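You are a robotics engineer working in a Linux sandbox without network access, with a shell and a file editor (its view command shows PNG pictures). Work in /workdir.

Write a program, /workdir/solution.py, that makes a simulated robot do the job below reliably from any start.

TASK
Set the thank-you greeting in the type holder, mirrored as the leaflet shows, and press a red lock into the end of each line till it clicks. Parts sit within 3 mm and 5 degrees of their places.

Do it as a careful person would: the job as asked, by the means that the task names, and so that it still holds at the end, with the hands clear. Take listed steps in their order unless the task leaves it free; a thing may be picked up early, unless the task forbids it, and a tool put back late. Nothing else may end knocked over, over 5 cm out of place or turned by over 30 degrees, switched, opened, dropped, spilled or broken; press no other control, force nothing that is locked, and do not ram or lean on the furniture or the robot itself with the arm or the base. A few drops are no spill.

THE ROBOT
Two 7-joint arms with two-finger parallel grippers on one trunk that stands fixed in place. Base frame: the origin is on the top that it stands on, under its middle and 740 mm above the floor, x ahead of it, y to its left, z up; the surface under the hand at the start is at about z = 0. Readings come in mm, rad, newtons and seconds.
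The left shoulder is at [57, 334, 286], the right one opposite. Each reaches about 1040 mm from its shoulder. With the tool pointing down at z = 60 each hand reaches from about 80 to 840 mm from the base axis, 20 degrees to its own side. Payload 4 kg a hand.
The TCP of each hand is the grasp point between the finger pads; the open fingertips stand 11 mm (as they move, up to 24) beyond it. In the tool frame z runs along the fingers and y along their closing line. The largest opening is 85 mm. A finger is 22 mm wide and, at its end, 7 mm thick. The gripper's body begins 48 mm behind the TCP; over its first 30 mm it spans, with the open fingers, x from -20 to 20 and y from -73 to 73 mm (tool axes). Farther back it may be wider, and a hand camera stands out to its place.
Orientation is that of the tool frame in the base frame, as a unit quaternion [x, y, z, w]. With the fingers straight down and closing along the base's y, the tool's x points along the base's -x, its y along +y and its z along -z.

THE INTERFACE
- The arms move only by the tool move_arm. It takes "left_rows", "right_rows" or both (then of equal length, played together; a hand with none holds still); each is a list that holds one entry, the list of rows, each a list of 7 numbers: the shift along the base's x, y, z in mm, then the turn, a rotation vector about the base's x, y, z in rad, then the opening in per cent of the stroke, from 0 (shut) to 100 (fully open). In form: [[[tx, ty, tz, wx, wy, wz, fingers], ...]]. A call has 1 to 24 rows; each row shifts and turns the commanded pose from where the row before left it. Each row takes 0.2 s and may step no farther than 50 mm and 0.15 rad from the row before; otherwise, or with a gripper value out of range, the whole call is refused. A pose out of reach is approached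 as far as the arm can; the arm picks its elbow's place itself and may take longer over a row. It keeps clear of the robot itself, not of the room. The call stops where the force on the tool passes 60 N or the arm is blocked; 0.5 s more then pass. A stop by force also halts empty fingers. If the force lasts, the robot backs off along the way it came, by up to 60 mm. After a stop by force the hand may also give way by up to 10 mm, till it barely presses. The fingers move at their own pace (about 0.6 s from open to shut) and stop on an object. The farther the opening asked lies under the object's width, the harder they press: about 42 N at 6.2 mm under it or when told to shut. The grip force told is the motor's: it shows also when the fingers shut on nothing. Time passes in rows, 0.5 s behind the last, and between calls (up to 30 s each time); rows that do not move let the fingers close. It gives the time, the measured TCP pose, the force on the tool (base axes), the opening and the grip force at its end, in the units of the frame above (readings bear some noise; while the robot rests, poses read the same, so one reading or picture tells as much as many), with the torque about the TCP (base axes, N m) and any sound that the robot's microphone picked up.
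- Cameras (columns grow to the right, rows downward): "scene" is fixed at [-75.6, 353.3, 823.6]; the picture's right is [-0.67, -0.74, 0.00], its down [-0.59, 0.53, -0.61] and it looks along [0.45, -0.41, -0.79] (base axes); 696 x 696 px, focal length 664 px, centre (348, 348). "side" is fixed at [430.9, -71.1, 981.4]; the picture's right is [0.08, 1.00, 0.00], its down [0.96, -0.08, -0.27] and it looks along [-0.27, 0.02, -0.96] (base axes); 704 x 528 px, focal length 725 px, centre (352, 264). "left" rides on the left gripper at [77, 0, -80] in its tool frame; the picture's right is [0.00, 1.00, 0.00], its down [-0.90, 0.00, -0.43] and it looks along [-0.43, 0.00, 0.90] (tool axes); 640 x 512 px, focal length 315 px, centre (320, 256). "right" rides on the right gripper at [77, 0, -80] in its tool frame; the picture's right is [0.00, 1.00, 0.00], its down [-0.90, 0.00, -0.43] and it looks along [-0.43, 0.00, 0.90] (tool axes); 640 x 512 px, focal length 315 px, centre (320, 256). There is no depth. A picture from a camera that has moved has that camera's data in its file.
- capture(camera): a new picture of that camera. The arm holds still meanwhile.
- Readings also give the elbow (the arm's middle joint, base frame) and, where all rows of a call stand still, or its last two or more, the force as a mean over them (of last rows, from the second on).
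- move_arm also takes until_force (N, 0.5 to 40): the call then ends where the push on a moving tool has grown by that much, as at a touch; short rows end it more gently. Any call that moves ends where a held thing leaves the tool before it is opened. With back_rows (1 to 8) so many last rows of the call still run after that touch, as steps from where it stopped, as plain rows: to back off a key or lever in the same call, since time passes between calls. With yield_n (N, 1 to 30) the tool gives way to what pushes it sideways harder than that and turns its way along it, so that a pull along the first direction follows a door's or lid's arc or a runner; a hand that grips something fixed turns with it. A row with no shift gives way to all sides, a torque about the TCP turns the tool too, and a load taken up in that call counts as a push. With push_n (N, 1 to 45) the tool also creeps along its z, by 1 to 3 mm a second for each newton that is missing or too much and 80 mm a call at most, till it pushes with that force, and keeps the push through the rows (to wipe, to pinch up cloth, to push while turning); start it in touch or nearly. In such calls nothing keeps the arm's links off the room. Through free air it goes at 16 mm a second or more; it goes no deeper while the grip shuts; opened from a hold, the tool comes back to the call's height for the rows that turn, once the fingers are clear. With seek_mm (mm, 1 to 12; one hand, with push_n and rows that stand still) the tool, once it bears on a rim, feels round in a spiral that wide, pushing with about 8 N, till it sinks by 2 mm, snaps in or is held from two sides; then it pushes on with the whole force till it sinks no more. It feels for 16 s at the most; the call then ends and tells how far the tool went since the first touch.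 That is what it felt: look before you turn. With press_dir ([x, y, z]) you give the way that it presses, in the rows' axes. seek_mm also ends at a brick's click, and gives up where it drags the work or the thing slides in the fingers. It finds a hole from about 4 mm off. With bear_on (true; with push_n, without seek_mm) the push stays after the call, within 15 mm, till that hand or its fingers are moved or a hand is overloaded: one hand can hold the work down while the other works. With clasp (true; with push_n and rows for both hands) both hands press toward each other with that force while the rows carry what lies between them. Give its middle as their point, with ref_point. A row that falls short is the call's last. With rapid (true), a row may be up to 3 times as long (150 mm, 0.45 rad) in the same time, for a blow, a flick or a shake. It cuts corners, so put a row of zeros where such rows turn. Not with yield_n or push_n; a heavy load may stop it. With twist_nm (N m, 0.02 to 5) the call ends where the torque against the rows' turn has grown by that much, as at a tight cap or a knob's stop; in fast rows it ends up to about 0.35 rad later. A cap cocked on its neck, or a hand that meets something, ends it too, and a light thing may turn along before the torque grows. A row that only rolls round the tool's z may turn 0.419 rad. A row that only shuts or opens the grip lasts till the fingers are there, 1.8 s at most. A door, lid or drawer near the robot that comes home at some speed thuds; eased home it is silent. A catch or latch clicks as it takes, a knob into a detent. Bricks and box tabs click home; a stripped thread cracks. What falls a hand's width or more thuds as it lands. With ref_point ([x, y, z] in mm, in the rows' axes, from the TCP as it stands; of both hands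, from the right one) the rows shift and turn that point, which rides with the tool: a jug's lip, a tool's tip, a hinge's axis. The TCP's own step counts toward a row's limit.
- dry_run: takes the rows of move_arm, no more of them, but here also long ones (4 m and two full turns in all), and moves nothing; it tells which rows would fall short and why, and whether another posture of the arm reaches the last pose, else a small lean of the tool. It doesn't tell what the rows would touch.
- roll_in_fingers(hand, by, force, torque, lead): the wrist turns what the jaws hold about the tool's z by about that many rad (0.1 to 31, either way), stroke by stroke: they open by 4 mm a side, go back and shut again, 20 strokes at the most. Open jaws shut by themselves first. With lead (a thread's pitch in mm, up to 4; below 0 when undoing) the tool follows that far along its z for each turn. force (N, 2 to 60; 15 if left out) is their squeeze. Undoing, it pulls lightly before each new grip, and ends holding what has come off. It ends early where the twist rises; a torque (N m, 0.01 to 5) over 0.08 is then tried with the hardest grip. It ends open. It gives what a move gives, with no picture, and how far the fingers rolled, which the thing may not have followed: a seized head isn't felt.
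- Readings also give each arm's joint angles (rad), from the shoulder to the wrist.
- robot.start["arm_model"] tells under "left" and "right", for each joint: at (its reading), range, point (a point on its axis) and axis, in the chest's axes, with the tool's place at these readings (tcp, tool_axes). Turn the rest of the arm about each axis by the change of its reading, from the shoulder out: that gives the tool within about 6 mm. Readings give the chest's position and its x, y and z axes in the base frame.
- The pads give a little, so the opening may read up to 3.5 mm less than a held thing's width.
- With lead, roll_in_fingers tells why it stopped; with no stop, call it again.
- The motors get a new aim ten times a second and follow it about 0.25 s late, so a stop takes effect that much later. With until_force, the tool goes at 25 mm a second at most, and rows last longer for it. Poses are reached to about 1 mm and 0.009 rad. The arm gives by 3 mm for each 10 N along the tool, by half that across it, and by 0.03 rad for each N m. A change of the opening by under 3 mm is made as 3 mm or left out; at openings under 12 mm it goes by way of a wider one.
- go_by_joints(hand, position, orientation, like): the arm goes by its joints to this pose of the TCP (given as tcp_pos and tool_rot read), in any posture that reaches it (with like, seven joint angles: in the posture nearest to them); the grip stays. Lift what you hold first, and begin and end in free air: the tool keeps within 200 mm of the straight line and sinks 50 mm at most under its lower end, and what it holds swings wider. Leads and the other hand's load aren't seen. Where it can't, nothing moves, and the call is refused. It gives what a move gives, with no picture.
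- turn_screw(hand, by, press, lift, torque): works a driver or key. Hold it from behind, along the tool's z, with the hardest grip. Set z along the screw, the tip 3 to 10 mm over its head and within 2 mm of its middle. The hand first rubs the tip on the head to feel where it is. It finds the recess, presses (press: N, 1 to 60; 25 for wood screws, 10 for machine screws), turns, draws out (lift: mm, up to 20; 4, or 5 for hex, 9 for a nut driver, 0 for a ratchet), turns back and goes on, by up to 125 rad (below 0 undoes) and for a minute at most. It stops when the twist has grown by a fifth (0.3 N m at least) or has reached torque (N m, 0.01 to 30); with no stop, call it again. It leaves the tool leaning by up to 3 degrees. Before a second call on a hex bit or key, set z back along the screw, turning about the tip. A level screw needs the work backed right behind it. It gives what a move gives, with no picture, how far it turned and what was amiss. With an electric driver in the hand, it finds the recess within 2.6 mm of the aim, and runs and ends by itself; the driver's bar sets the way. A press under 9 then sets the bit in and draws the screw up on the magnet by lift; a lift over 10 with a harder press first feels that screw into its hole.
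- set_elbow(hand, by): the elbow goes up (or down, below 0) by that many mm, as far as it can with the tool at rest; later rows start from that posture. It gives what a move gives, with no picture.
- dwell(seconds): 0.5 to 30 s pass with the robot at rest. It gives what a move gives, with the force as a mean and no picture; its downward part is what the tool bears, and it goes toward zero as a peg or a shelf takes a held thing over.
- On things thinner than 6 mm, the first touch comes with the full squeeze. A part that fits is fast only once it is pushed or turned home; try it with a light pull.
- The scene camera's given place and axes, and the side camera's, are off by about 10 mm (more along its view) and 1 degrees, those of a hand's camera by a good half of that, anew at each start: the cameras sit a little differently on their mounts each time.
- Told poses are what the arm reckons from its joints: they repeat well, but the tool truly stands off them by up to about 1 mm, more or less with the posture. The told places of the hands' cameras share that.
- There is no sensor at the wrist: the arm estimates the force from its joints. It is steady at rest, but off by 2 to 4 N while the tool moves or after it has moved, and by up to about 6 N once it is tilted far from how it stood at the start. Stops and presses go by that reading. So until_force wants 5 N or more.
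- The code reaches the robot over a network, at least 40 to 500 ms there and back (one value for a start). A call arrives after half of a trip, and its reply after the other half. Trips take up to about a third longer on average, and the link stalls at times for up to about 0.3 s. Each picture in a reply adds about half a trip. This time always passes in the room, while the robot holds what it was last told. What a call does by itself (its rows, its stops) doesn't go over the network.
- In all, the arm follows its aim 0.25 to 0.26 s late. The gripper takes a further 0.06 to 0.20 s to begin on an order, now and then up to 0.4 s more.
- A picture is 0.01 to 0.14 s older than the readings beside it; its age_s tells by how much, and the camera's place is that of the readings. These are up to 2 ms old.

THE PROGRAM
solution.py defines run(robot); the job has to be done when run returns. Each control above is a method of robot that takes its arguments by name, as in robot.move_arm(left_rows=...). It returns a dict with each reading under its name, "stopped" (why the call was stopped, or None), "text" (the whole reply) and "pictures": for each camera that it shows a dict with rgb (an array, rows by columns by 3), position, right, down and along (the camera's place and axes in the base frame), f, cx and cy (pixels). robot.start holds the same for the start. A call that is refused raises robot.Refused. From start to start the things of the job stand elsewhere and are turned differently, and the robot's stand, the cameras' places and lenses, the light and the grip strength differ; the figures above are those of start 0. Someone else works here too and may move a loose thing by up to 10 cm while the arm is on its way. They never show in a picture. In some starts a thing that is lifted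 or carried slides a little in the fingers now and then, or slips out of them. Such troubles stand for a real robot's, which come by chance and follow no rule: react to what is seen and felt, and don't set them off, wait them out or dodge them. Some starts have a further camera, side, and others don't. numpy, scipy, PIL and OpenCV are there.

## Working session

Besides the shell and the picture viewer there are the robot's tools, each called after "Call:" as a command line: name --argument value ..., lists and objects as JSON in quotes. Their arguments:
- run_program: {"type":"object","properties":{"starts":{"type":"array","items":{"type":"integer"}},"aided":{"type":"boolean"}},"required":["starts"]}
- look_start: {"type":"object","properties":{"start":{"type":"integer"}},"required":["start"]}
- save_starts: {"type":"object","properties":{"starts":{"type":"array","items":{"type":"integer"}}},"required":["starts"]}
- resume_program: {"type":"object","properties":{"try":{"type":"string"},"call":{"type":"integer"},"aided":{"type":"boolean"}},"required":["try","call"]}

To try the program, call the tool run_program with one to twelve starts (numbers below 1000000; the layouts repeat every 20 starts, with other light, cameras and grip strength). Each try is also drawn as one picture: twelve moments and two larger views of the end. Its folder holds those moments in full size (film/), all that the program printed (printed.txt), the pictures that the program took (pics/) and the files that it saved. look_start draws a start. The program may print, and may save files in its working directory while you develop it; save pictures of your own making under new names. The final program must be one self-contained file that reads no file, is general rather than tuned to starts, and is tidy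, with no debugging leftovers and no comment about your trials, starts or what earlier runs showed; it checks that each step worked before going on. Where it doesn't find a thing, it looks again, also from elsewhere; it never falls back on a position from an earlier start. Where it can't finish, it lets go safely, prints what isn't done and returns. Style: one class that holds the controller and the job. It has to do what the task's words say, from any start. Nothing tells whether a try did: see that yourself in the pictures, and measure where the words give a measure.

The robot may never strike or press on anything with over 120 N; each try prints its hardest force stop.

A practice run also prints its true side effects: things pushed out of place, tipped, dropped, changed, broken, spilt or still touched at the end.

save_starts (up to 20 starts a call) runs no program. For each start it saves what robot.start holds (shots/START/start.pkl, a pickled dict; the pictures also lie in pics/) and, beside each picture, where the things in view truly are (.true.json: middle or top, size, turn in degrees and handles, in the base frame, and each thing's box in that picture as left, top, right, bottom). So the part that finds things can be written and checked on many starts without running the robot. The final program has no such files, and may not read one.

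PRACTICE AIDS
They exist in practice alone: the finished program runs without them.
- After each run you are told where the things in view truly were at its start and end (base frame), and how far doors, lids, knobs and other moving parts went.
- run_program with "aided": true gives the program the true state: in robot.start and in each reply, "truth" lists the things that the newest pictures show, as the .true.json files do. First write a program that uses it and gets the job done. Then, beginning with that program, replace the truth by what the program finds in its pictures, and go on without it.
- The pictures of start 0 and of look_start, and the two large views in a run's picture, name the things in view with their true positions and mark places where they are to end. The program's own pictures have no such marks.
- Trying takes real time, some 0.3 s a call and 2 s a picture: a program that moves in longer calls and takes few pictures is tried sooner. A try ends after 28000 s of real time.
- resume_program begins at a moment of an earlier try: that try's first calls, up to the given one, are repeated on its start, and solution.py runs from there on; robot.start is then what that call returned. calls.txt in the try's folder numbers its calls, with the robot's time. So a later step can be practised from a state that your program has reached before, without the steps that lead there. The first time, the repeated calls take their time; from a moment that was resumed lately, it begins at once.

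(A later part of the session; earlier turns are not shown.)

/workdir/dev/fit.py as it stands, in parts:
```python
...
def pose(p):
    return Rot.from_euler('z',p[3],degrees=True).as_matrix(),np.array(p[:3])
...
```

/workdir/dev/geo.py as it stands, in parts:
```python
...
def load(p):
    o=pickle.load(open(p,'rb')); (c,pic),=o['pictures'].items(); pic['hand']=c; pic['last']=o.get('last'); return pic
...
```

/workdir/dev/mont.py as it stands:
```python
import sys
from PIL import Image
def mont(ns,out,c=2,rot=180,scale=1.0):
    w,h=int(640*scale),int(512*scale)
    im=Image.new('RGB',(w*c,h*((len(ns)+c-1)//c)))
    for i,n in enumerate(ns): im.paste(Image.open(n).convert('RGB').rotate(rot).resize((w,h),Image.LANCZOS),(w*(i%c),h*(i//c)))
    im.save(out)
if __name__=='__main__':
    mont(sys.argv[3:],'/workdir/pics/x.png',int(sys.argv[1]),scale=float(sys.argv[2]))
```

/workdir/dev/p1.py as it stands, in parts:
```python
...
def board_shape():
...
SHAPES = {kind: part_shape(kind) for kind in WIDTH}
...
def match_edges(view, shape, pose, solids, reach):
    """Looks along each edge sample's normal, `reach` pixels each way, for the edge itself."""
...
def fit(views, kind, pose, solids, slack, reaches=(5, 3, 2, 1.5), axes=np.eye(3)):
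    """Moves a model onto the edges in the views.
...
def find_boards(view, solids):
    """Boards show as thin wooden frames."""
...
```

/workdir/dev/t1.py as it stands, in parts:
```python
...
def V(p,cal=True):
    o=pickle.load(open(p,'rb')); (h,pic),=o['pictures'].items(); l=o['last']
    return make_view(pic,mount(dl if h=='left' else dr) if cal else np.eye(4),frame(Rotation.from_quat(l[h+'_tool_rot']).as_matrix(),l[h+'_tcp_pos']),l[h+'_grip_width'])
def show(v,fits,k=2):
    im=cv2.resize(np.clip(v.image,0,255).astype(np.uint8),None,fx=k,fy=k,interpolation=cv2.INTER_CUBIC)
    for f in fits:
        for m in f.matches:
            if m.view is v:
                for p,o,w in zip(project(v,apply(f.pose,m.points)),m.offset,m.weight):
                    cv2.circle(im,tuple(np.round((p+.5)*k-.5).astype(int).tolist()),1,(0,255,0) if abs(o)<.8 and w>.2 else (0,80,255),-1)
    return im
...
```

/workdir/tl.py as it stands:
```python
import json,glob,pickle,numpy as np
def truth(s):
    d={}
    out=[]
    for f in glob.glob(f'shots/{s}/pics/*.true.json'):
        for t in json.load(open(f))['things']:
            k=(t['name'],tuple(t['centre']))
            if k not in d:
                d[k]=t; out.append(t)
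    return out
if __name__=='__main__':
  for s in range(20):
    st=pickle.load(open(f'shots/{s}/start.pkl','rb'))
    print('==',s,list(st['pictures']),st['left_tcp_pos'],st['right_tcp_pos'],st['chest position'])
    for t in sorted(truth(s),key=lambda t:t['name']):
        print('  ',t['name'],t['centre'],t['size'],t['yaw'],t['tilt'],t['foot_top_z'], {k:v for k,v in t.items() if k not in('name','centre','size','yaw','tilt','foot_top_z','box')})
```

```bash
cd /workdir && sed -n 345,400p dev/p1.py; python3 tl.py | head -60
```

```text
    return mask


def plan_of(view, z):
    """A millimetre grid on the plane z: its points, their pixels and which are in sight."""
    x, y = np.meshgrid(np.arange(*AREA[:2]), np.arange(*AREA[2:]))
    points = np.stack([x, y, np.full(x.shape, z)], axis=-1).astype(float)
    pixels = project(view, points)
    steep = unit(view.camera[:3, 3] - points)[..., 2] > 0.6
    free = pick_up_colours(covered(view, view.gripper), pixels) < 0.5
    return Record(points=points, pixels=pixels, seen=in_picture(view, pixels, 2) & steep & free)


def peaks(scores, least, apart, count):
    """Row and column of the highest local maxima."""
    top = cv2.dilate(scores, np.ones((2 * apart + 1, 2 * apart + 1), np.uint8))
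    found = np.argwhere((scores >= top) & (scores > least))
    return found[np.argsort(-scores[tuple(found.T)])[:count]]


# ---------------------------------------------------------------- fitting a model's edges

def visible_edges(view, shape, pose, solids):
    """The edge samples that the view should show, with their normals in the picture."""
    eye = view.camera[:3, 3]
    sight = apply(inverse(pose), eye) - shape.points
    first, second = (sight * shape.first).sum(1) > 0, (sight * shape.second).sum(1) > 0
    shown = np.select([shape.mode == CREASE, shape.mode == OUTLINE],
                      [first & second, (first != second) & (second | (shape.second[:, 2] < 1))],
                      first | second)
    points = apply(pose, shape.points)
    pixels = project(view, points)
    index = np.flatnonzero(shown & in_picture(view, pixels, 6))
    own = placed(pose, shape.solids) if len(shape.solids) > 2 else []
    index = index[~hidden(points[index], eye, solids + view.gripper + own)]
    pixels = pixels[index]

    def way(vectors):
        return project(view, apply(pose, (shape.points + 0.1 * vectors)[index])) - pixels

    along = unit(way(shape.along))
    normal = along[:, ::-1] * (-1, 1)
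    normal *= np.where((normal * way(shape.out)).sum(1) < 0, -1, 1)[:, None]
    tinted = (shape.mode != SHARP) | (first != second)
    tint = (shape.tint * tinted[:, None])[index]
    across = abs(normal @ pixels.T - (normal * pixels).sum(1)[:, None])
    beside = abs(along @ pixels.T - (along * pixels).sum(1)[:, None])
    crowded = ((across > 0.3) & (across < 2.5) & (beside < 5) & (abs(along @ along.T) > 0.95))
    keep = tint.any(1) | ~crowded.any(1)
    return index[keep], pixels[keep], normal[keep], tint[keep]


def match_edges(view, shape, pose, solids, reach):
    """Looks along each edge sample's normal, `reach` pixels each way, for the edge itself."""
    index, pixels, normal, tint = visible_edges(view, shape, pose, solids)
    offset = strength = np.zeros(len(index))
== 0 ['scene', 'right', 'left', 'side'] [467.2, 277.4, 257.6] [500.8, -213.3, 237.6] [0.1, -0.0, 285.9]
   heart type block [334.0, 91.0, 18.0] [24.0, 26.0, 23.0] -91.0 0 [6.0, 29.0] {}
   heart type block [281.0, -218.0, 18.0] [24.0, 26.0, 23.0] 164.0 0 [6.0, 29.0] {}
   letter a block [336.0, -232.0, 18.0] [28.0, 26.0, 23.0] 166.0 0 [6.0, 29.0] {}
   letter h block [285.0, -280.0, 18.0] [26.0, 26.0, 23.0] -90.0 0 [6.0, 29.0] {}
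   letter k block [346.0, 194.0, 18.0] [25.0, 26.0, 23.0] -96.0 0 [6.0, 29.0] {}
   letter n block [272.0, 79.0, 18.0] [26.0, 26.0, 23.0] 87.0 0 [6.0, 29.0] {}
   letter o block [334.0, 153.0, 18.0] [28.0, 26.0, 23.0] -91.0 0 [6.0, 29.0] {}
   letter t block [283.0, 215.0, 18.0] [24.0, 26.0, 23.0] -91.0 0 [6.0, 29.0] {}
   letter u block [282.0, 154.0, 18.0] [26.0, 26.0, 23.0] -91.0 0 [6.0, 29.0] {}
   letter y block [283.0, -328.0, 18.0] [27.0, 26.0, 23.0] -44.0 0 [6.0, 29.0] {}
   line lock [231.0, 216.0, 16.0] [14.0, 26.0, 20.0] -91.0 0 [6.0, 26.0] {}
   line lock [218.0, 175.0, 13.0] [14.0, 26.0, 20.0] -172.0 90 [6.0, 20.0] {}
   line lock [230.0, 92.0, 16.0] [14.0, 26.0, 20.0] -91.0 0 [6.0, 26.0] {}
   type holder [260.0, -67.0, 7.0] [165.0, 126.0, 13.0] -82.0 0 [0.0, 13.0] {}
   type holder leaflet [528.0, -64.0, 133.0] [420.0, 193.0, 265.0] -89.0 0 [0.0, 265.0] {}
   wavy border stamp [233.0, -280.0, 18.0] [129.0, 26.0, 23.0] -90.0 0 [6.0, 29.0] {}
== 1 ['scene', 'right', 'left', 'side'] [419.6, 344.5, 284.5] [374.8, -28.2, 286.9] [-0.1, -0.0, 285.8]
   heart type block [287.0, 148.0, 18.0] [24.0, 26.0, 23.0] -90.0 0 [6.0, 29.0] {}
   heart type block [290.0, -205.0, 18.0] [24.0, 26.0, 23.0] -92.0 0 [6.0, 29.0] {}
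   letter a block [276.0, -287.0, 18.0] [28.0, 26.0, 23.0] -82.0 0 [6.0, 29.0] {}
   letter h block [238.0, -204.0, 18.0] [26.0, 26.0, 23.0] -92.0 0 [6.0, 29.0] {}
   letter k block [287.0, 272.0, 18.0] [25.0, 26.0, 23.0] -90.0 0 [6.0, 29.0] {}
   letter n block [239.0, 181.0, 18.0] [26.0, 26.0, 23.0] -103.0 0 [6.0, 29.0] {}
   letter o block [291.0, 222.0, 18.0] [28.0, 26.0, 23.0] 23.0 0 [6.0, 29.0] {}
   letter t block [235.0, 272.0, 18.0] [24.0, 26.0, 23.0] -90.0 0 [6.0, 29.0] {}
   letter u block [188.0, 188.0, 18.0] [26.0, 26.0, 23.0] -113.0 0 [6.0, 29.0] {}
   letter y block [242.0, -118.0, 18.0] [27.0, 26.0, 23.0] -6.0 0 [6.0, 29.0] {}
   line lock [291.0, 329.0, 7.0] [14.0, 26.0, 20.0] -89.0 90 [0.0, 14.0] {}
   line lock [191.0, 238.0, 13.0] [14.0, 26.0, 20.0] 144.0 90 [6.0, 20.0] {}
   line lock [141.0, 95.0, 7.0] [14.0, 26.0, 20.0] 47.0 90 [0.0, 14.0] {}
   type holder [236.0, -1.0, 7.0] [165.0, 126.0, 13.0] -178.0 0 [0.0, 13.0] {}
   type holder leaflet [465.0, -27.0, 133.0] [420.0, 193.0, 265.0] -93.0 0 [0.0, 265.0] {}
   wavy border stamp [186.0, -202.0, 18.0] [129.0, 26.0, 23.0] -92.0 0 [6.0, 29.0] {}
== 2 ['scene', 'right', 'left', 'side'] [507.8, 192.9, 280.3] [492.9, -229.0, 249.7] [0.0, 0.1, 285.8]
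   heart type block [294.0, 81.0, 18.0] [24.0, 26.0, 23.0] 25.0 0 [6.0, 29.0] {}
   heart type block [337.0, -280.0, 18.0] [24.0, 26.0, 23.0] -90.0 0 [6.0, 29.0] {}
   letter a block [335.0, -330.0, 18.0] [28.0, 26.0, 23.0] 81.0 0 [6.0, 29.0] {}
   letter h block [279.0, -207.0, 18.0] [26.0, 26.0, 23.0] -7.0 0 [6.0, 29.0] {}
   letter k block [224.0, 163.0, 18.0] [25.0, 26.0, 23.0] 80.0 0 [6.0, 29.0] {}
   letter n block [242.0, 117.0, 18.0] [26.0, 26.0, 23.0] 115.0 0 [6.0, 29.0] {}
   letter o block [337.0, 160.0, 18.0] [28.0, 26.0, 23.0] -90.0 0 [6.0, 29.0] {}
   letter t block [287.0, 212.0, 18.0] [24.0, 26.0, 23.0] -102.0 0 [6.0, 29.0] {}
   letter u block [339.0, 98.0, 18.0] [26.0, 26.0, 23.0] -94.0 0 [6.0, 29.0] {}
   letter y block [283.0, -275.0, 18.0] [27.0, 26.0, 23.0] 116.0 0 [6.0, 29.0] {}
   line lock [250.0, 244.0, 13.0] [14.0, 26.0, 20.0] -85.0 90 [6.0, 20.0] {}
   line lock [225.0, 203.0, 13.0] [14.0, 26.0, 20.0] 79.0 90 [6.0, 20.0] {}
   line lock [164.0, 80.0, 7.0] [14.0, 26.0, 20.0] 26.0 90 [0.0, 14.0] {}
   type holder [222.0, -42.0, 7.0] [165.0, 126.0, 13.0] 2.0 0 [0.0, 13.0] {}
   type holder leaflet [529.0, 18.0, 133.0] [420.0, 193.0, 265.0] -101.0 0 [0.0, 265.0] {}
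   wavy border stamp [232.0, -247.0, 18.0] [129.0, 26.0, 23.0] 95.0 0 [6.0, 29.0] {}
== 3 ['scene', 'right', 'left', 'side'] [450.8, 93.0, 282.9] [448.3, -307.7, 285.8] [-0.1, -0.1, 285.8]
   heart type block [297.0, 34.0, 18.0] [24.0, 26.0, 23.0] 43.0 0 [6.0, 29.0] {}
   heart type block [230.0, -393.0, 18.0] [24.0, 26.0, 23.0] 174.0 0 [6.0, 29.0] {}
   letter a block [286.0, -323.0, 18.0] [28.0, 26.0, 23.0] 23.0 0 [6.0, 29.0] {}
   letter h block [237.0, -262.0, 18.0] [26.0, 26.0, 23.0] 62.0 0 [6.0, 29.0] {}
   letter k block [281.0, 189.0, 18.0] [25.0, 26.0, 23.0] 12.0 0 [6.0, 29.0] {}
   letter n block [235.0, 48.0, 18.0] [26.0, 26.0, 23.0] -90.0 0 [6.0, 29.0] {}
   letter o block [302.0, 125.0, 18.0] [28.0, 26.0, 23.0] 92.0 0 [6.0, 29.0] {}
   letter t block [235.0, 172.0, 18.0] [24.0, 26.0, 23.0] -90.0 0 [6.0, 29.0] {}Traceback (most recent call last):
  File "/workdir/tl.py", line 16, in <module>
    print('  ',t['name'],t['centre'],t['size'],t['yaw'],t['tilt'],t['foot_top_z'], {k:v for k,v in t.items() if k not in('name','centre','size','yaw','tilt','foot_top_z','box')})
    ~~~~~^^^^^^^^^^^^^^^^^^^^^^^^^^^^^^^^^^^^^^^^^^^^^^^^^^^^^^^^^^^^^^^^^^^^^^^^^^^^^^^^^^^^^^^^^^^^^^^^^^^^^^^^^^^^^^^^^^^^^^^^^^^^^^^^^^^^^^^^^^^^^^^^^^^^^^^^^^^^^^^^^^^^^^^^^
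BrokenPipeError: [Errno 32] Broken pipe
```

View /workdir/start0/pics/000_scene.png

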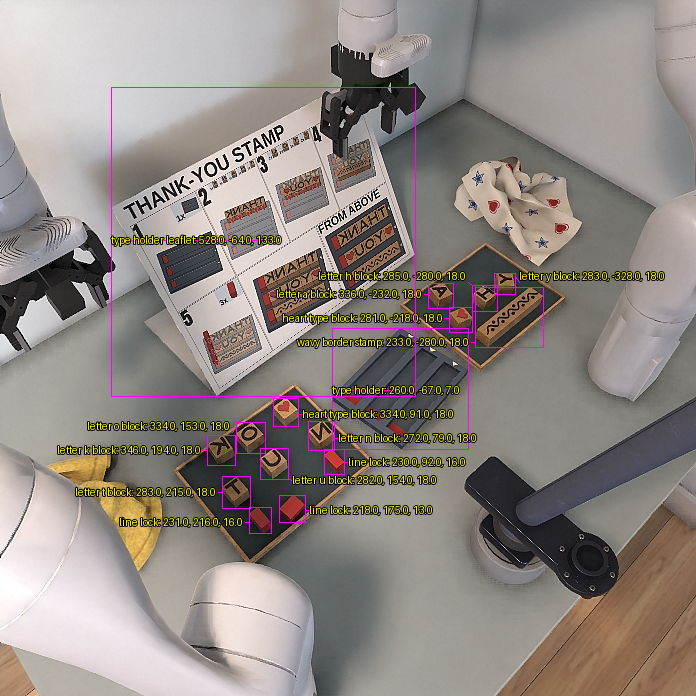

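View /workdir/start0/pics/000_side.png

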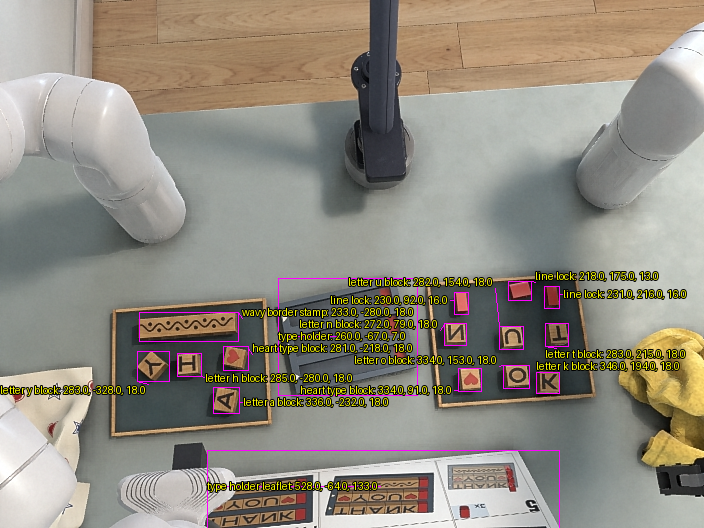

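```bash
cd /workdir && sed -n 305,346p dev/p1.py; ls runs/004_start0 runs/005_start0; python3 dev/mont.py 2 1 runs/004_start0/h2.png runs/004_start0/g2.png runs/005_start0/k1.png runs/005_start0/k4.png; cat runs/005_start0/calls.txt | head -20; python3 -c "
import pickle
s=pickle.load(open('shots/0/start.pkl','rb'))
print(s['text']); print(s['arm_model']); print([k for k in s])"
```

```text
    return Record(told=told, camera=told @ mount, focal=picture["f"], tool=tool, image=image,
                  centre=np.array([picture["cx"], picture["cy"]]) - 0.5,
                  size=np.array(image.shape[1::-1]), light=blue, warmth=warmth,
                  red=(redness > 0.3) & (warmth > 0.2),
                  wood=(warmth > 0.27) & (redness < 0.3) & (redness > -0.55),
                  gripper=placed(tool, gripper_boxes(opening, 0.8)))


def project(view, points, camera=None):
    local = apply(inverse(view.camera if camera is None else camera), points)
    return view.focal * local[..., :2] / np.maximum(local[..., 2:], 1.0) + view.centre


def slide_to_height(view, point, z):
    """The point at height z that looks the same from the camera."""
    eye = view.camera[:3, 3]
    return eye + (point - eye) * (z - eye[2]) / (point[2] - eye[2])


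def pick_up_colours(image, pixels):
    pixels = np.clip(pixels, -50, 5000).astype(np.float32)
    return cv2.remap(image.astype(np.float32, copy=False), pixels[..., 0], pixels[..., 1],
                     cv2.INTER_LINEAR)


def in_picture(view, pixels, margin):
    return ((pixels > margin) & (pixels < view.size - 1 - margin)).all(-1)


def silhouette(view, points):
    mask = np.zeros(view.red.shape, np.uint8)
    hull = cv2.convexHull(np.clip(project(view, points), -3000, 3000).astype(np.float32))
    cv2.fillConvexPoly(mask, np.round(hull * 8).astype(np.int32), 1, shift=3)
    return mask.astype(bool)


def covered(view, solids, grow=0):
    mask = np.zeros(view.red.shape, bool)
    for pose, half in solids:
        mask |= silhouette(view, box_corners(pose, half + grow))
    return mask

runs/004_start0:
calls.txt
f0.pkl
f0.png
f100.pkl
f100.png
f16.pkl
f16.png
f31.pkl
f31.png
f42.pkl
f42.png
f60.pkl
f60.png
film
film.png
g0.pkl
g0.png
g1.pkl
g1.png
g2.pkl
g2.png
g3.pkl
g3.png
g4.pkl
g4.png
g5.pkl
g5.png
g6.pkl
g6.png
g7.pkl
g7.png
g8.pkl
g8.png
h0.pkl
h0.png
h1.pkl
h1.png
h10.pkl
h10.png
h2.pkl
h2.png
h3.pkl
h3.png
h4.pkl
h4.png
h5.pkl
h5.png
h6.pkl
h6.png
h7.pkl
h7.png
h8.pkl
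h8.png
h9.pkl
h9.png
i0.pkl
i0.png
i1.pkl
i1.png
i2.pkl
i2.png
i3.pkl
i3.png
i4.pkl
i4.png
pics
printed.txt
r0.pkl
r0.png
r1.pkl
r1.png
r2.pkl
r2.png
s0.pkl
s0.png
s1.pkl
s1.png
solution.py

runs/005_start0:
calls.txt
film
film.png
k0.pkl
k0.png
k1.pkl
k1.png
k2.pkl
k2.png
k3.pkl
k3.png
k4.pkl
k4.png
k5.pkl
k5.png
pics
printed.txt
solution.py
1 4.2 s move_arm
2 7.5 s move_arm
3 9.5 s move_arm
4 12.0 s move_arm
5 13.3 s dwell
6 14.9 s move_arm
7 17.0 s move_arm
8 18.3 s dwell
9 19.9 s move_arm
10 21.8 s move_arm
11 23.1 s dwell
12 24.6 s move_arm
13 26.6 s move_arm
14 27.9 s dwell
15 29.0 s move_arm
16 31.1 s move_arm
17 32.1 s move_arm
18 33.0 s move_arm
19 34.0 s move_arm
20 35.0 s move_arm
time_s: 0.0
left_tcp_pos: [467.2, 277.4, 257.6]
left_tool_rot: [0.0, 1.0, 0.0, 0.0]
left_ft_force: [0.0, 0.0, 0.0]
left_moment: [0.0, 0.0, 0.0]
left_grip_width: 85.1
left_finger_force: 0.0
left_joint angles: [-0.654, 0.585, -1.246, 1.651, 0.569, 1.325, 2.454]
left_elbow: [234.0, 476.1, 640.3]
right_tcp_pos: [500.8, -213.3, 237.6]
right_tool_rot: [0.001, 1.0, 0.0, 0.001]
right_ft_force: [0.0, 0.0, 0.0]
right_moment: [0.0, 0.0, 0.0]
right_grip_width: 85.1
right_finger_force: 0.1
right_joint angles: [-0.288, 0.555, -0.871, 1.55, 0.442, 1.241, 2.487]
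right_elbow: [267.0, -399.1, 646.1]
chest position: [0.1, -0.0, 285.9]
chest axes: [[1.0, 0.0, 0.0], [0.0, 1.0, 0.0], [0.0, 0.0, 1.0]]
{'left': {'at': [-0.65363, 0.58469, -1.24582, 1.65161, 0.56933, 1.32558, 2.45376], 'range': [[-3.05433, 3.05433], [-2.19911, 2.19911], [-3.05433, 3.05433], [0.03491, 2.53073], [-3.05433, 3.05433], [-2.04204, 2.04204], [-3.05433, 3.05433]], 'point': [[60.0, 330.0, -128.3], [56.7, 334.3, 0.0], [145.0, 409.9, 175.5], [234.4, 475.9, 354.2], [387.9, 342.9, 306.9], [467.3, 277.5, 281.2], [467.1, 277.4, 113.7]], 'axis': [[0.0, 0.0, -1.0], [-0.6081, 0.7939, 0.0], [0.4382, 0.3356, 0.8339], [0.4332, 0.734, -0.523], [0.7497, -0.6156, -0.243], [0.6346, 0.7729, -0.0001], [-0.0002, 0.0, -1.0]], 'slides': [False, False, False, False, False, False, False], 'tcp': [467.1, 277.4, -28.3], 'tool_axes': [[-1.0, -0.0004, 0.0002], [-0.0004, 1.0, 0.0], [-0.0002, 0.0, -1.0]]}, 'right': {'at': [-0.2885, 0.55589, -0.87074, 1.55038, 0.44104, 1.24058, 2.48762], 'range': [[-3.05433, 3.05433], [-2.19911, 2.19911], [-3.05433, 3.05433], [0.03491, 2.53073], [-3.05433, 3.05433], [-2.04204, 2.04204], [-3.05433, 3.05433]], 'point': [[60.0, -330.0, -128.3], [58.5, -335.2, 0.0], [163.1, -372.9, 178.7], [266.7, -399.3, 360.0], [420.7, -274.5, 295.4], [500.3, -213.5, 261.2], [500.5, -213.3, 93.8]], 'axis': [[0.0, 0.0, 1.0], [0.2846, 0.9587, 0.0], [-0.5059, 0.1502, -0.8494], [-0.4395, 0.8025, 0.4036], [-0.7524, -0.5743, 0.3225], [-0.6069, 0.7948, -0.0005], [-0.0018, -0.0008, 1.0]], 'slides': [False, False, False, False, False, False, False], 'tcp': [500.8, -213.2, -48.3], 'tool_axes': [[-1.0, 0.0019, -0.0018], [0.0019, 1.0, 0.0008], [0.0018, 0.0008, -1.0]]}}
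['stopped', 'text', 'time_s', 'left_tcp_pos', 'left_tool_rot', 'left_ft_force', 'left_moment', 'left_grip_width', 'left_finger_force', 'left_joint angles', 'left_elbow', 'right_tcp_pos', 'right_tool_rot', 'right_ft_force', 'right_moment', 'right_grip_width', 'right_finger_force', 'right_joint angles', 'right_elbow', 'chest position', 'chest axes', 'pictures', 'arm_model']
```

View /workdir/pics/x.png

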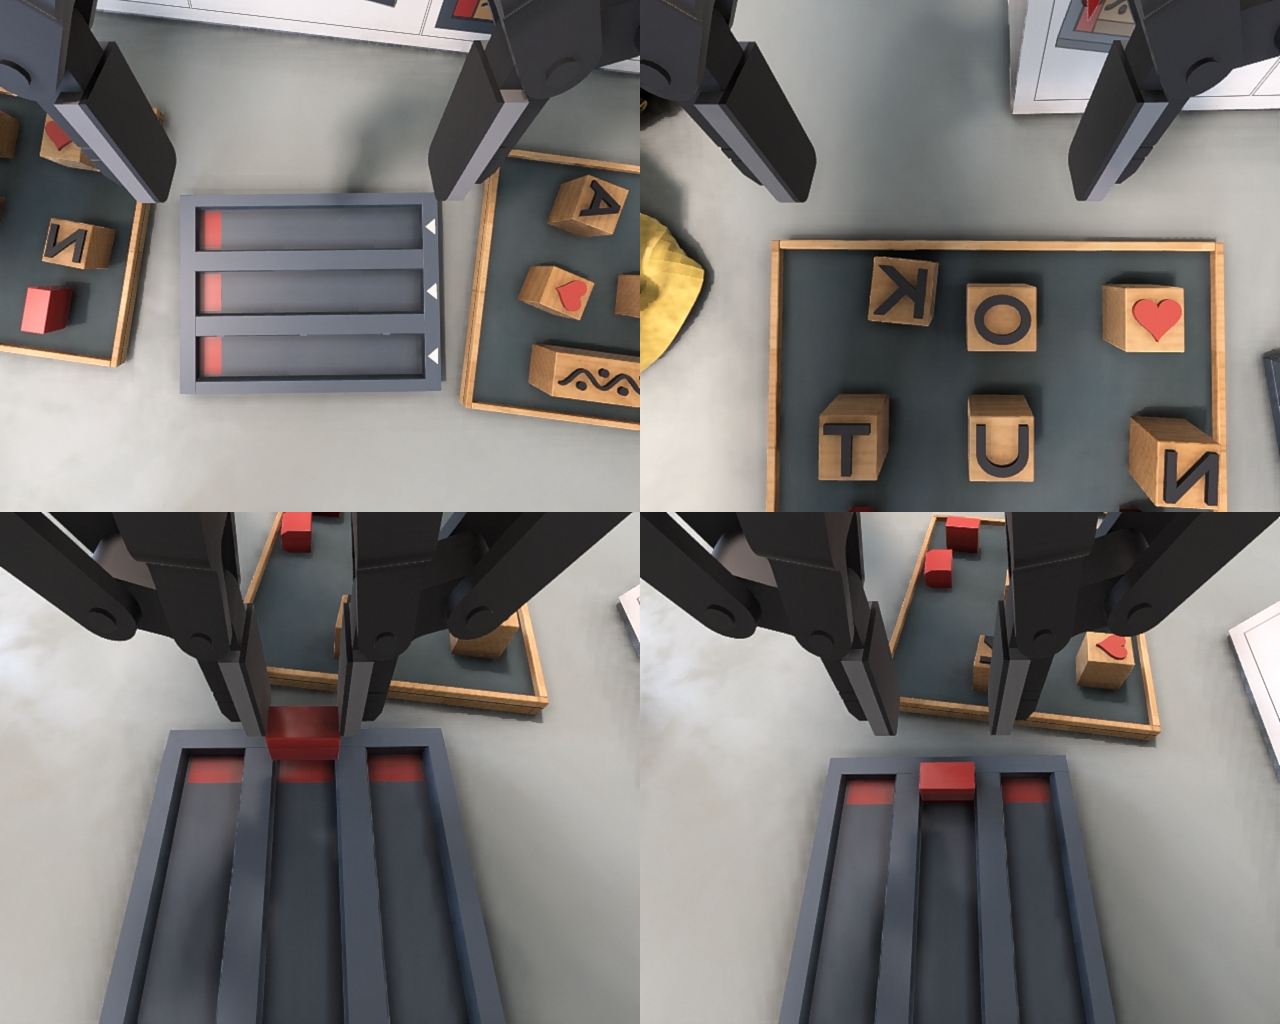

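```bash
cd /workdir && cut -c1-230 runs/005_start0/printed.txt | head -70; cut -c1-260 runs/004_start0/printed.txt | head -50; python3 - <<'E'
from tl import *
for s in range(20):
    T=truth(s); L=[t for t in T if 'leaflet' in t['name']][0]
    a=np.radians(L['yaw']); n=np.array([-np.sin(a),np.cos(a)]); 
    if n[0]<0: n=-n
    c=np.array(L['centre'][:2]); front=c@n-L['size'][1]/2
    P=[t for t in T if 'leaflet' not in t['name']]
    d=sorted((round(front-np.array(t['centre'][:2])@n),t['name']) for t in P)
    H=[t for t in T if t['name']=='type holder'][0]
    print(s,L['centre'],L['yaw'],round(front),d[:2],'holder',H['centre'],H['yaw'],round(front-np.array(H['centre'][:2])@n),len(P),[ (t['centre'],t['yaw'],t['tilt']) for t in P if t['name']=='line lock'])
E
```

```text
STOP stopped in row 9 (left hand): the force on the tool changed by as much as was asked; the commanded pose now lies on the row's line, as far along as the tool got
touch 100 [389.8, 280.7, 11.0] F [-0.2, -0.9, 0.2] None w 85.1 0.1 stopped in row 9 (left hand): the force on the tool changed by as much as was asked; the commanded pose now lies on the row's line, as far along as the tool got []
  dwell [390.0, 280.7, 11.0] F [-0.4, -1.2, 0.0] [-0.26, -0.96, 0.14] w 85.1 0.1 None []
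STOP stopped in row 6 (left hand): the force on the tool changed by as much as was asked; the commanded pose now lies on the row's line, as far along as the tool got
touch 42 [390.2, 279.8, 22.9] F [-1.7, -1.8, 0.9] None w 35.5 0.6 stopped in row 6 (left hand): the force on the tool changed by as much as was asked; the commanded pose now lies on the row's line, as far along as the tool got []
  dwell [390.4, 279.8, 23.0] F [-1.8, -1.6, 0.2] [-1.8, -1.65, 0.32] w 35.5 0.2 None []
STOP stopped in row 6 (left hand): the force on the tool changed by as much as was asked; the commanded pose now lies on the row's line, as far along as the tool got
touch 31 [389.8, 280.2, 23.6] F [0.5, -0.8, 1.6] None w 26.6 0.6 stopped in row 6 (left hand): the force on the tool changed by as much as was asked; the commanded pose now lies on the row's line, as far along as the tool got []
  dwell [390.0, 280.2, 23.6] F [0.6, -0.6, 0.9] [0.54, -0.58, 1.16] w 26.6 0.7 None []
STOP stopped in row 6 (left hand): the force on the tool changed by as much as was asked; the commanded pose now lies on the row's line, as far along as the tool got
touch 0 [389.6, 280.2, 23.9] F [-1.3, 2.0, 1.1] None w 0.0 33.2 stopped in row 6 (left hand): the force on the tool changed by as much as was asked; the commanded pose now lies on the row's line, as far along as the tool got []
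  dwell [389.9, 280.1, 23.9] F [-1.0, 1.6, 0.6] [-1.09, 1.52, 0.59] w 0.0 34.1 None []
[230.5  92.   90. ] [230.7, 92.2, 89.5]
[231.  92.  90.] [231.6, 91.6, 89.6]
[230.5  92.   90. ] [231.5, 91.6, 89.6]
[230.5  92.5  90. ] [230.7, 92.3, 89.9]
[230.5  91.5  90. ] [231.4, 91.6, 89.8]
[230.5  92.   90. ] [231.3, 91.6, 89.8]
[230.  92.  90.] [230.4, 92.3, 89.5]
STOP stopped in row 5 (left hand): the force on the tool changed by as much as was asked; the commanded pose now lies on the row's line, as far along as the tool got
grip [231.1, 96.6, 46.7] F [-2.2, 0.2, 6.9] [-2.05, 0.23, 6.07] w 25.9 42.2 None []
lift [230.5, 96.4, 85.4] F [-1.2, -0.1, -1.2] None w 25.9 41.9 None []
hover [250.7, 1.7, 64.8] F [-0.8, -0.6, -0.1] None w 25.9 41.6 None []
STOP stopped in row 8 (left hand): the force on the tool changed by as much as was asked; the commanded pose now lies on the row's line, as far along as the tool got
down [250.5, 2.5, 47.9] F [-0.3, -0.5, 1.0] None w 25.9 41.5 stopped in row 8 (left hand): the force on the tool changed by as much as was asked; the commanded pose now lies on the row's line, as far along as the tool got []
push [250.6, 2.4, 47.9] F [-0.5, 0.0, 2.5] [-0.35, -0.13, 2.7] w 25.9 41.2 None []
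push [250.6, 2.3, 47.8] F [-1.1, 0.8, 7.6] [-0.98, 0.96, 7.74] w 25.9 41.7 None []
push [250.5, 2.3, 47.8] F [-1.4, 1.5, 10.1] [-1.28, 1.51, 10.05] w 25.9 41.8 None []
push [250.5, 2.2, 47.7] F [-1.7, 2.5, 15.1] [-1.8, 2.59, 14.96] w 25.9 41.5 None []
push [250.5, 2.2, 47.7] F [-2.1, 3.4, 17.3] [-2.09, 3.08, 17.49] w 25.9 41.6 None []
push [250.1, 2.7, 46.6] F [-2.8, 4.5, 20.2] [-2.62, 4.32, 21.0] w 25.9 42.1 None ['heard: snap']
push [250.1, 2.7, 46.6] F [-3.6, 4.9, 23.0] [-3.69, 5.15, 22.98] w 25.9 41.6 None []
push [250.1, 2.7, 46.6] F [-4.1, 6.1, 27.8] [-4.24, 6.18, 27.86] w 25.9 42.2 None []
push [250.1, 2.7, 46.6] F [-4.6, 6.7, 30.2] [-4.57, 6.62, 30.37] w 25.9 41.6 None []
push [250.2, 2.2, 45.5] F [-4.7, 6.7, 31.9] [-4.88, 6.76, 31.95] w 25.9 41.7 None []
push [250.3, 2.3, 44.9] F [-4.3, 5.7, 32.0] [-4.4, 5.82, 32.3] w 25.9 41.9 None []
push [250.4, 1.9, 43.2] F [-4.8, 5.3, 32.4] [-4.81, 5.14, 32.45] w 25.9 41.4 None []
open [250.7, 2.8, 36.4] F [-0.7, -0.2, -0.1] [-0.63, -0.57, 0.96] w 32.9 0.0 None []
slide [308.4, -112.3, 32.2] F [-0.8, -0.4, 1.2] [-0.77, -0.27, 1.3] w 0.0 33.6 None []
slide [308.9, -114.4, 32.4] F [-1.3, -1.2, 1.7] [-1.32, -1.25, 1.63] w 0.0 34.2 None []
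slide [308.7, -116.0, 32.5] F [-2.3, -2.1, 2.0] [-2.03, -1.87, 2.08] w 0.0 34.5 None []
slide [309.3, -118.2, 32.3] F [-1.1, -1.4, 2.0] [-1.08, -1.29, 2.05] w 0.0 34.1 None []
slide [309.5, -120.3, 32.6] F [-1.2, -0.8, 0.7] [-1.19, -0.95, 0.92] w 0.0 33.8 None []
slide [309.6, -121.7, 32.8] F [-1.1, -0.7, 0.8] [-0.92, -0.55, 0.86] w 0.0 33.5 None []
slide [309.6, -121.8, 32.9] F [-1.9, 4.0, 3.1] [-1.88, 4.04, 2.91] w 0.0 33.3 None []
slide [309.7, -121.9, 32.9] F [-3.3, 7.6, 4.7] [-3.07, 7.21, 4.47] w 0.0 33.5 None []
slide [310.1, -124.1, 32.2] F [-2.2, 5.3, 2.5] [-2.28, 5.42, 2.77] w 0.0 34.1 None []
slide [310.7, -126.1, 31.8] F [-2.0, 5.6, 3.5] [-2.22, 5.45, 3.16] w 0.0 33.7 None []
[267.1, -74.1, 110.1] [0.476, 0.855, -1.056, 1.744, 0.843, 1.07, 2.009] [342.8, 194.0, 566.0]
[270.0, -65.9, 110.2] [0.546, 0.747, -0.855, 1.763, 0.677, 0.96, 1.318] [305.0, 189.8, 597.9]
[309.7, -60.2, 120.6] [0.258, 1.005, -1.03, 1.473, 0.433, 1.218, 1.745] [403.0, 248.0, 516.0]
[266.4, -60.1, 90.5] [0.686, 0.681, -0.602, 1.819, 0.522, 0.805, 0.709] [266.9, 169.0, 615.0]
[257.2, -47.5, 109.9] [0.808, 0.569, -0.401, 1.855, 0.305, 0.777, 0.052] [218.9, 172.1, 641.8]
[253.2, -18.5, 89.7] [0.574, 0.476, -0.417, 2.361, 0.41, -0.051, 0.101] [224.1, 231.0, 660.8]
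[259.1, -68.1, 49.4] [0.885, 0.705, -0.326, 1.84, 0.349, 0.651, 0.012] [236.2, 124.0, 608.1]
[251.7, -61.3, 89.9] [1.005, 0.588, -0.154, 1.85, 0.129, 0.71, -0.531] [188.9, 137.0, 636.9]
[249.0, -68.6, 90.0] [1.183, 0.586, 0.082, 1.838, -0.068, 0.716, -1.203] [152.8, 115.9, 636.1]
[220.2, -73.6, 140.5] [1.682, 0.511, 0.349, 1.873, 0.257, 0.784, -1.698] [42.0, 123.2, 652.0]
[259.7, -67.1, 70.6] [0.986, 0.796, -0.274, 1.557, 0.283, 1.084, 0.061] [230.0, 84.0, 581.9]
100 [189.3, 169.7, 82.0] [-2.3, -0.5, 0.0] 85.1
60 [188.5, 169.5, 81.4] [1.6, -1.6, 0.5] 51.1
42 [189.3, 169.4, 81.5] [-1.0, 0.3, 2.2] 36.3
31 [189.1, 169.3, 80.7] [0.4, 0.0, 2.6] 26.3
16 [189.3, 169.3, 79.8] [-1.6, 2.2, 0.6] 13.3
0 [189.1, 169.4, 79.8] [-0.3, 1.2, 0.1] 0.0
[269.1, -65.3, 109.4] [0.227, 0.578, -0.939, 2.126, 0.686, 0.775, 1.677] [282.1, -287.0, 641.0]
[265.8, -59.7, 90.1] [0.185, 0.716, -1.073, 2.14, 0.892, 0.834, 2.192] [328.8, -287.9, 607.2]
[256.7, -47.6, 110.1] [0.133, 0.826, -1.304, 2.101, 0.97, 1.033, 2.889] [363.8, -299.0, 575.9]
[252.5, -17.9, 89.7] [0.606, 0.993, -1.045, 1.709, 0.862, 1.48, 2.89] [351.9, -138.0, 520.0]
[251.3, -40.6, 89.4] [0.438, 1.531, -1.845, 1.979, 1.311, 2.049, 3.063] [446.0, -163.9, 309.0]
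{'stopped': None, 'text': 'every row is in reach', 'every row is in reach': '', 'truth': [{'name': 'type holder', 'centre': [260.0, -67.0, 7.0], 'size': [165.0, 126.0, 13.0], 'yaw': -82.0, 'tilt': 0, 'foot_top_z': [0.0, 13.0]}, {'name': 'letter t block', 'cent
0 [528.0, -64.0, 133.0] -89.0 430 [(81, 'letter k block'), (94, 'letter o block')] holder [260.0, -67.0, 7.0] -82.0 172 15 [([231.0, 216.0, 16.0], -91.0, 0), ([218.0, 175.0, 13.0], -172.0, 90), ([230.0, 92.0, 16.0], -91.0, 0)]
1 [465.0, -27.0, 133.0] -93.0 369 [(69, 'heart type block'), (79, 'letter a block')] holder [236.0, -1.0, 7.0] -178.0 134 15 [([291.0, 329.0, 7.0], -89.0, 90), ([191.0, 238.0, 13.0], 144.0, 90), ([141.0, 95.0, 7.0], 47.0, 90)]
2 [529.0, 18.0, 133.0] -101.0 419 [(28, 'letter a block'), (35, 'heart type block')] holder [222.0, -42.0, 7.0] 2.0 193 15 [([250.0, 244.0, 13.0], -85.0, 90), ([225.0, 203.0, 13.0], 79.0, 90), ([164.0, 80.0, 7.0], 26.0, 90)]
3 [470.0, -102.0, 133.0] -89.0 372 [(68, 'letter o block'), (74, 'heart type block')] holder [154.0, -115.0, 7.0] 172.0 220 15 [([191.0, 184.0, 13.0], -16.0, 90), ([183.0, 110.0, 16.0], -90.0, 0), ([183.0, 48.0, 16.0], -90.0, 0)]
4 [480.0, 41.0, 133.0] -85.0 385 [(80, 'letter k block'), (85, 'letter o block')] holder [174.0, -86.0, 7.0] 9.0 219 15 [([182.0, 201.0, 13.0], -52.0, 90), ([183.0, 160.0, 16.0], -90.0, 0), ([183.0, 98.0, 16.0], -90.0, 0)]
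5 [518.0, -91.0, 133.0] -98.0 429 [(48, 'letter a block'), (61, 'letter h block')] holder [261.0, -73.0, 7.0] 168.0 161 15 [([195.0, 322.0, 7.0], 104.0, 90), ([324.0, 198.0, 13.0], -62.0, 90), ([222.0, 117.0, 13.0], -46.0, 90)]
6 [506.0, -188.0, 133.0] -92.0 416 [(112, 'letter a block'), (132, 'heart type block')] holder [250.0, -65.0, 7.0] -10.0 164 15 [([188.0, 206.0, 13.0], -103.0, 90), ([183.0, 160.0, 16.0], -90.0, 0), ([183.0, 98.0, 16.0], -90.0, 0)]
7 [499.0, -195.0, 133.0] -90.0 402 [(100, 'heart type block'), (102, 'letter k block')] holder [228.0, -93.0, 7.0] 173.0 174 15 [([194.0, 203.0, 13.0], -138.0, 90), ([193.0, 119.0, 16.0], -92.0, 0), ([191.0, 57.0, 16.0], -92.0, 0)]
8 [543.0, -46.0, 133.0] -93.0 448 [(64, 'letter n block'), (100, 'heart type block')] holder [313.0, -10.0, 7.0] 177.0 135 15 [([233.0, 272.0, 16.0], -90.0, 0), ([233.0, 210.0, 16.0], -90.0, 0), ([233.0, 130.0, 13.0], -19.0, 90)]
9 [509.0, -157.0, 133.0] -89.0 410 [(109, 'heart type block'), (116, 'letter a block')] holder [182.0, -61.0, 7.0] -65.0 229 15 [([191.0, 241.0, 13.0], 127.0, 90), ([190.0, 185.0, 13.0], -179.0, 90), ([173.0, 102.0, 13.0], 180.0, 90)]
10 [562.0, -99.0, 133.0] -95.0 472 [(108, 'letter a block'), (115, 'heart type block')] holder [271.0, -50.0, 7.0] -94.0 198 15 [([218.0, 208.0, 13.0], -4.0, 90), ([136.0, 89.0, 7.0], 174.0, 90), ([315.0, 74.0, 13.0], -108.0, 90)]
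11 [499.0, -95.0, 133.0] -100.0 411 [(88, 'letter a block'), (96, 'heart type block')] holder [248.0, 1.0, 7.0] -159.0 167 15 [([183.0, 272.0, 16.0], -90.0, 0), ([171.0, 182.0, 13.0], 4.0, 90), ([191.0, 130.0, 13.0], 140.0, 90)]
12 [494.0, -92.0, 133.0] -99.0 406 [(73, 'letter a block'), (106, 'letter y block')] holder [217.0, -43.0, 7.0] 1.0 185 15 [([182.0, 224.0, 13.0], 0.0, 90), ([190.0, 181.0, 16.0], -95.0, 0), ([185.0, 119.0, 16.0], -95.0, 0)]
13 [535.0, 59.0, 133.0] -77.0 438 [(52, 'letter o block'), (58, 'letter k block')] holder [268.0, -14.0, 7.0] -88.0 180 15 [([224.0, 360.0, 7.0], -108.0, 90), ([220.0, 266.0, 13.0], 91.0, 90), ([233.0, 148.0, 16.0], -90.0, 0)]
14 [559.0, -114.0, 133.0] -91.0 464 [(108, 'heart type block'), (117, 'letter o block')] holder [277.0, -65.0, 7.0] -96.0 186 15 [([246.0, 236.0, 13.0], 32.0, 90), ([244.0, 135.0, 13.0], -121.0, 90), ([234.0, 101.0, 16.0], -91.0, 0)]
15 [485.0, -39.0, 133.0] -89.0 388 [(97, 'letter o block'), (98, 'heart type block')] holder [256.0, -21.0, 7.0] -21.0 132 15 [([183.0, 272.0, 16.0], -90.0, 0), ([177.0, 238.0, 13.0], 173.0, 90), ([183.0, 148.0, 16.0], -90.0, 0)]
16 [557.0, -66.0, 133.0] -83.0 448 [(75, 'letter k block'), (82, 'letter o block')] holder [210.0, 55.0, 7.0] -174.0 233 15 [([233.0, 322.0, 16.0], -90.0, 0), ([227.0, 238.0, 13.0], 149.0, 90), ([233.0, 198.0, 16.0], -90.0, 0)]
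17 [488.0, -4.0, 133.0] -99.0 386 [(60, 'letter a block'), (71, 'heart type block')] holder [198.0, -48.0, 7.0] -92.0 183 15 [([183.0, 222.0, 16.0], -90.0, 0), ([183.0, 160.0, 16.0], -90.0, 0), ([195.0, 109.0, 13.0], -99.0, 90)]
18 [482.0, -145.0, 133.0] -99.0 402 [(73, 'heart type block'), (83, 'letter a block')] holder [199.0, -50.0, 7.0] 172.0 198 15 [([193.0, 242.0, 16.0], -93.0, 0), ([189.0, 180.0, 16.0], -93.0, 0), ([185.0, 118.0, 16.0], -93.0, 0)]
19 [488.0, -41.0, 133.0] -93.0 393 [(89, 'heart type block'), (112, 'heart type block')] holder [199.0, 39.0, 7.0] -12.0 196 15 [([199.0, 348.0, 13.0], -119.0, 90), ([190.0, 277.0, 16.0], -92.0, 0), ([188.0, 215.0, 16.0], -92.0, 0)]
```

```bash
cd /workdir && cat runs/005_start0/pics/$(ls runs/005_start0/pics | grep json | tail -1); cat > dev/t2.py <<'E'
import sys; sys.path.insert(0,'dev')
from t1 import *
D='runs/004_start0/'
ims=[]
for n in ['g2','r1']:
    v=V(D+n+'.pkl'); B=find_boards(v,[]); print([(b.pose[:3,3],b.support,b.overall) for b in B])
    for b in B:
        m=b.matches[0]; s=SHAPES['board']
        for lo,hi,name in ((0,126,'outer'),(126,248,'inner top'),(248,400,'inner foot')):
            k=(m.index>=lo)&(m.index<hi)
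            mm=match_edges(v,s,b.pose,[],4); k=(mm.index>=lo)&(mm.index<hi)
            print(name,k.sum(),np.percentile(mm.offset[k],[10,30,50,70,90]) if k.any() else None)
    ims.append(show(v,B,2)[::-1,::-1])
Image.fromarray(np.hstack(ims)).resize((1600,640)).save('pics/x.png')
print(len(SHAPES['board'].points))
E
python3 dev/t2.py
```

```text
{"position": [318.4, -187.0, 200.5], "right": [-0.9904, -0.1381, 0.0034], "down": [-0.123, 0.8934, 0.4322], "along": [-0.0628, 0.4276, -0.9018], "f": 315.3, "cx": 320.0, "cy": 256.0, "age_s": 0.024}[(array([281.81, 153.11,   0.  ]), np.float64(0.4275139254297243), np.float64(0.6577817893302019))]
outer 75 [-1.96 -1.05 -0.45 -0.04  0.1 ]
inner top 0 None
inner foot 74 [-0.91 -0.4  -0.11 -0.01  0.27]
[(array([ 285.62, -280.23,   -0.  ]), np.float64(0.4058649096660064), np.float64(0.4774458302441566))]
outer 104 [-2.04 -1.63 -1.19 -1.03 -0.62]
inner top 0 None
inner foot 102 [-0.39 -0.07  0.06  0.41  0.85]
370
```

View /workdir/pics/x.png

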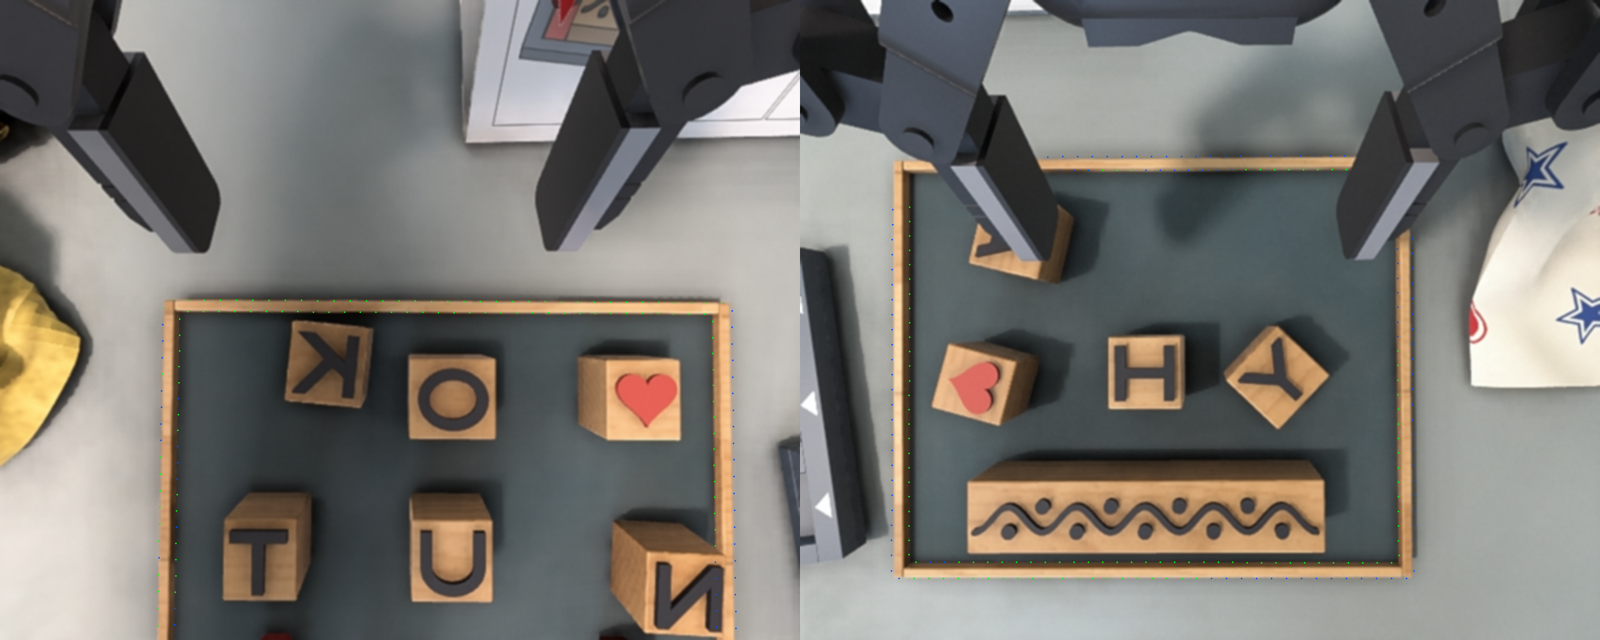

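```bash
cd /workdir && cat > dev/t2.py <<'E'
import sys; sys.path.insert(0,'dev')
import p1
from t1 import *
D='runs/004_start0/'
Vs=[V(D+n+'.pkl') for n in ['g0','g1','g2','g4','r0','r1','r2']]
B0=[find_boards(v,[]) for v in Vs]
res=[]
for top in (8,9,10):
  for out in (0,-.5,-1):
    for rim in (3,3.5,4):
        p1.BOARD_TOP=top; p1.BOARD_X=105+out; p1.BOARD_Y=85+out; p1.BOARD_RIM=rim
        SHAPES['board']=p1.board_shape()
        s=[fit([v],'board',b.pose,[],(4,4,.01,.01,.01,2)).overall for v,B in zip(Vs,B0) for b in B]
        res.append((np.mean(s),top,out,rim,len(s)))
for r in sorted(res)[::-1][:6]: print(r)
E
python3 dev/t2.py
```

```text
(np.float64(0.744429836333713), 9, 0, 4, 7)
(np.float64(0.6974426537545527), 10, -0.5, 3.5, 7)
(np.float64(0.6498040397165675), 10, -1, 3, 7)
(np.float64(0.6089898403914086), 9, -0.5, 3.5, 7)
(np.float64(0.5898082491472001), 10, -0.5, 4, 7)
(np.float64(0.5890435783936399), 8, 0, 4, 7)
```

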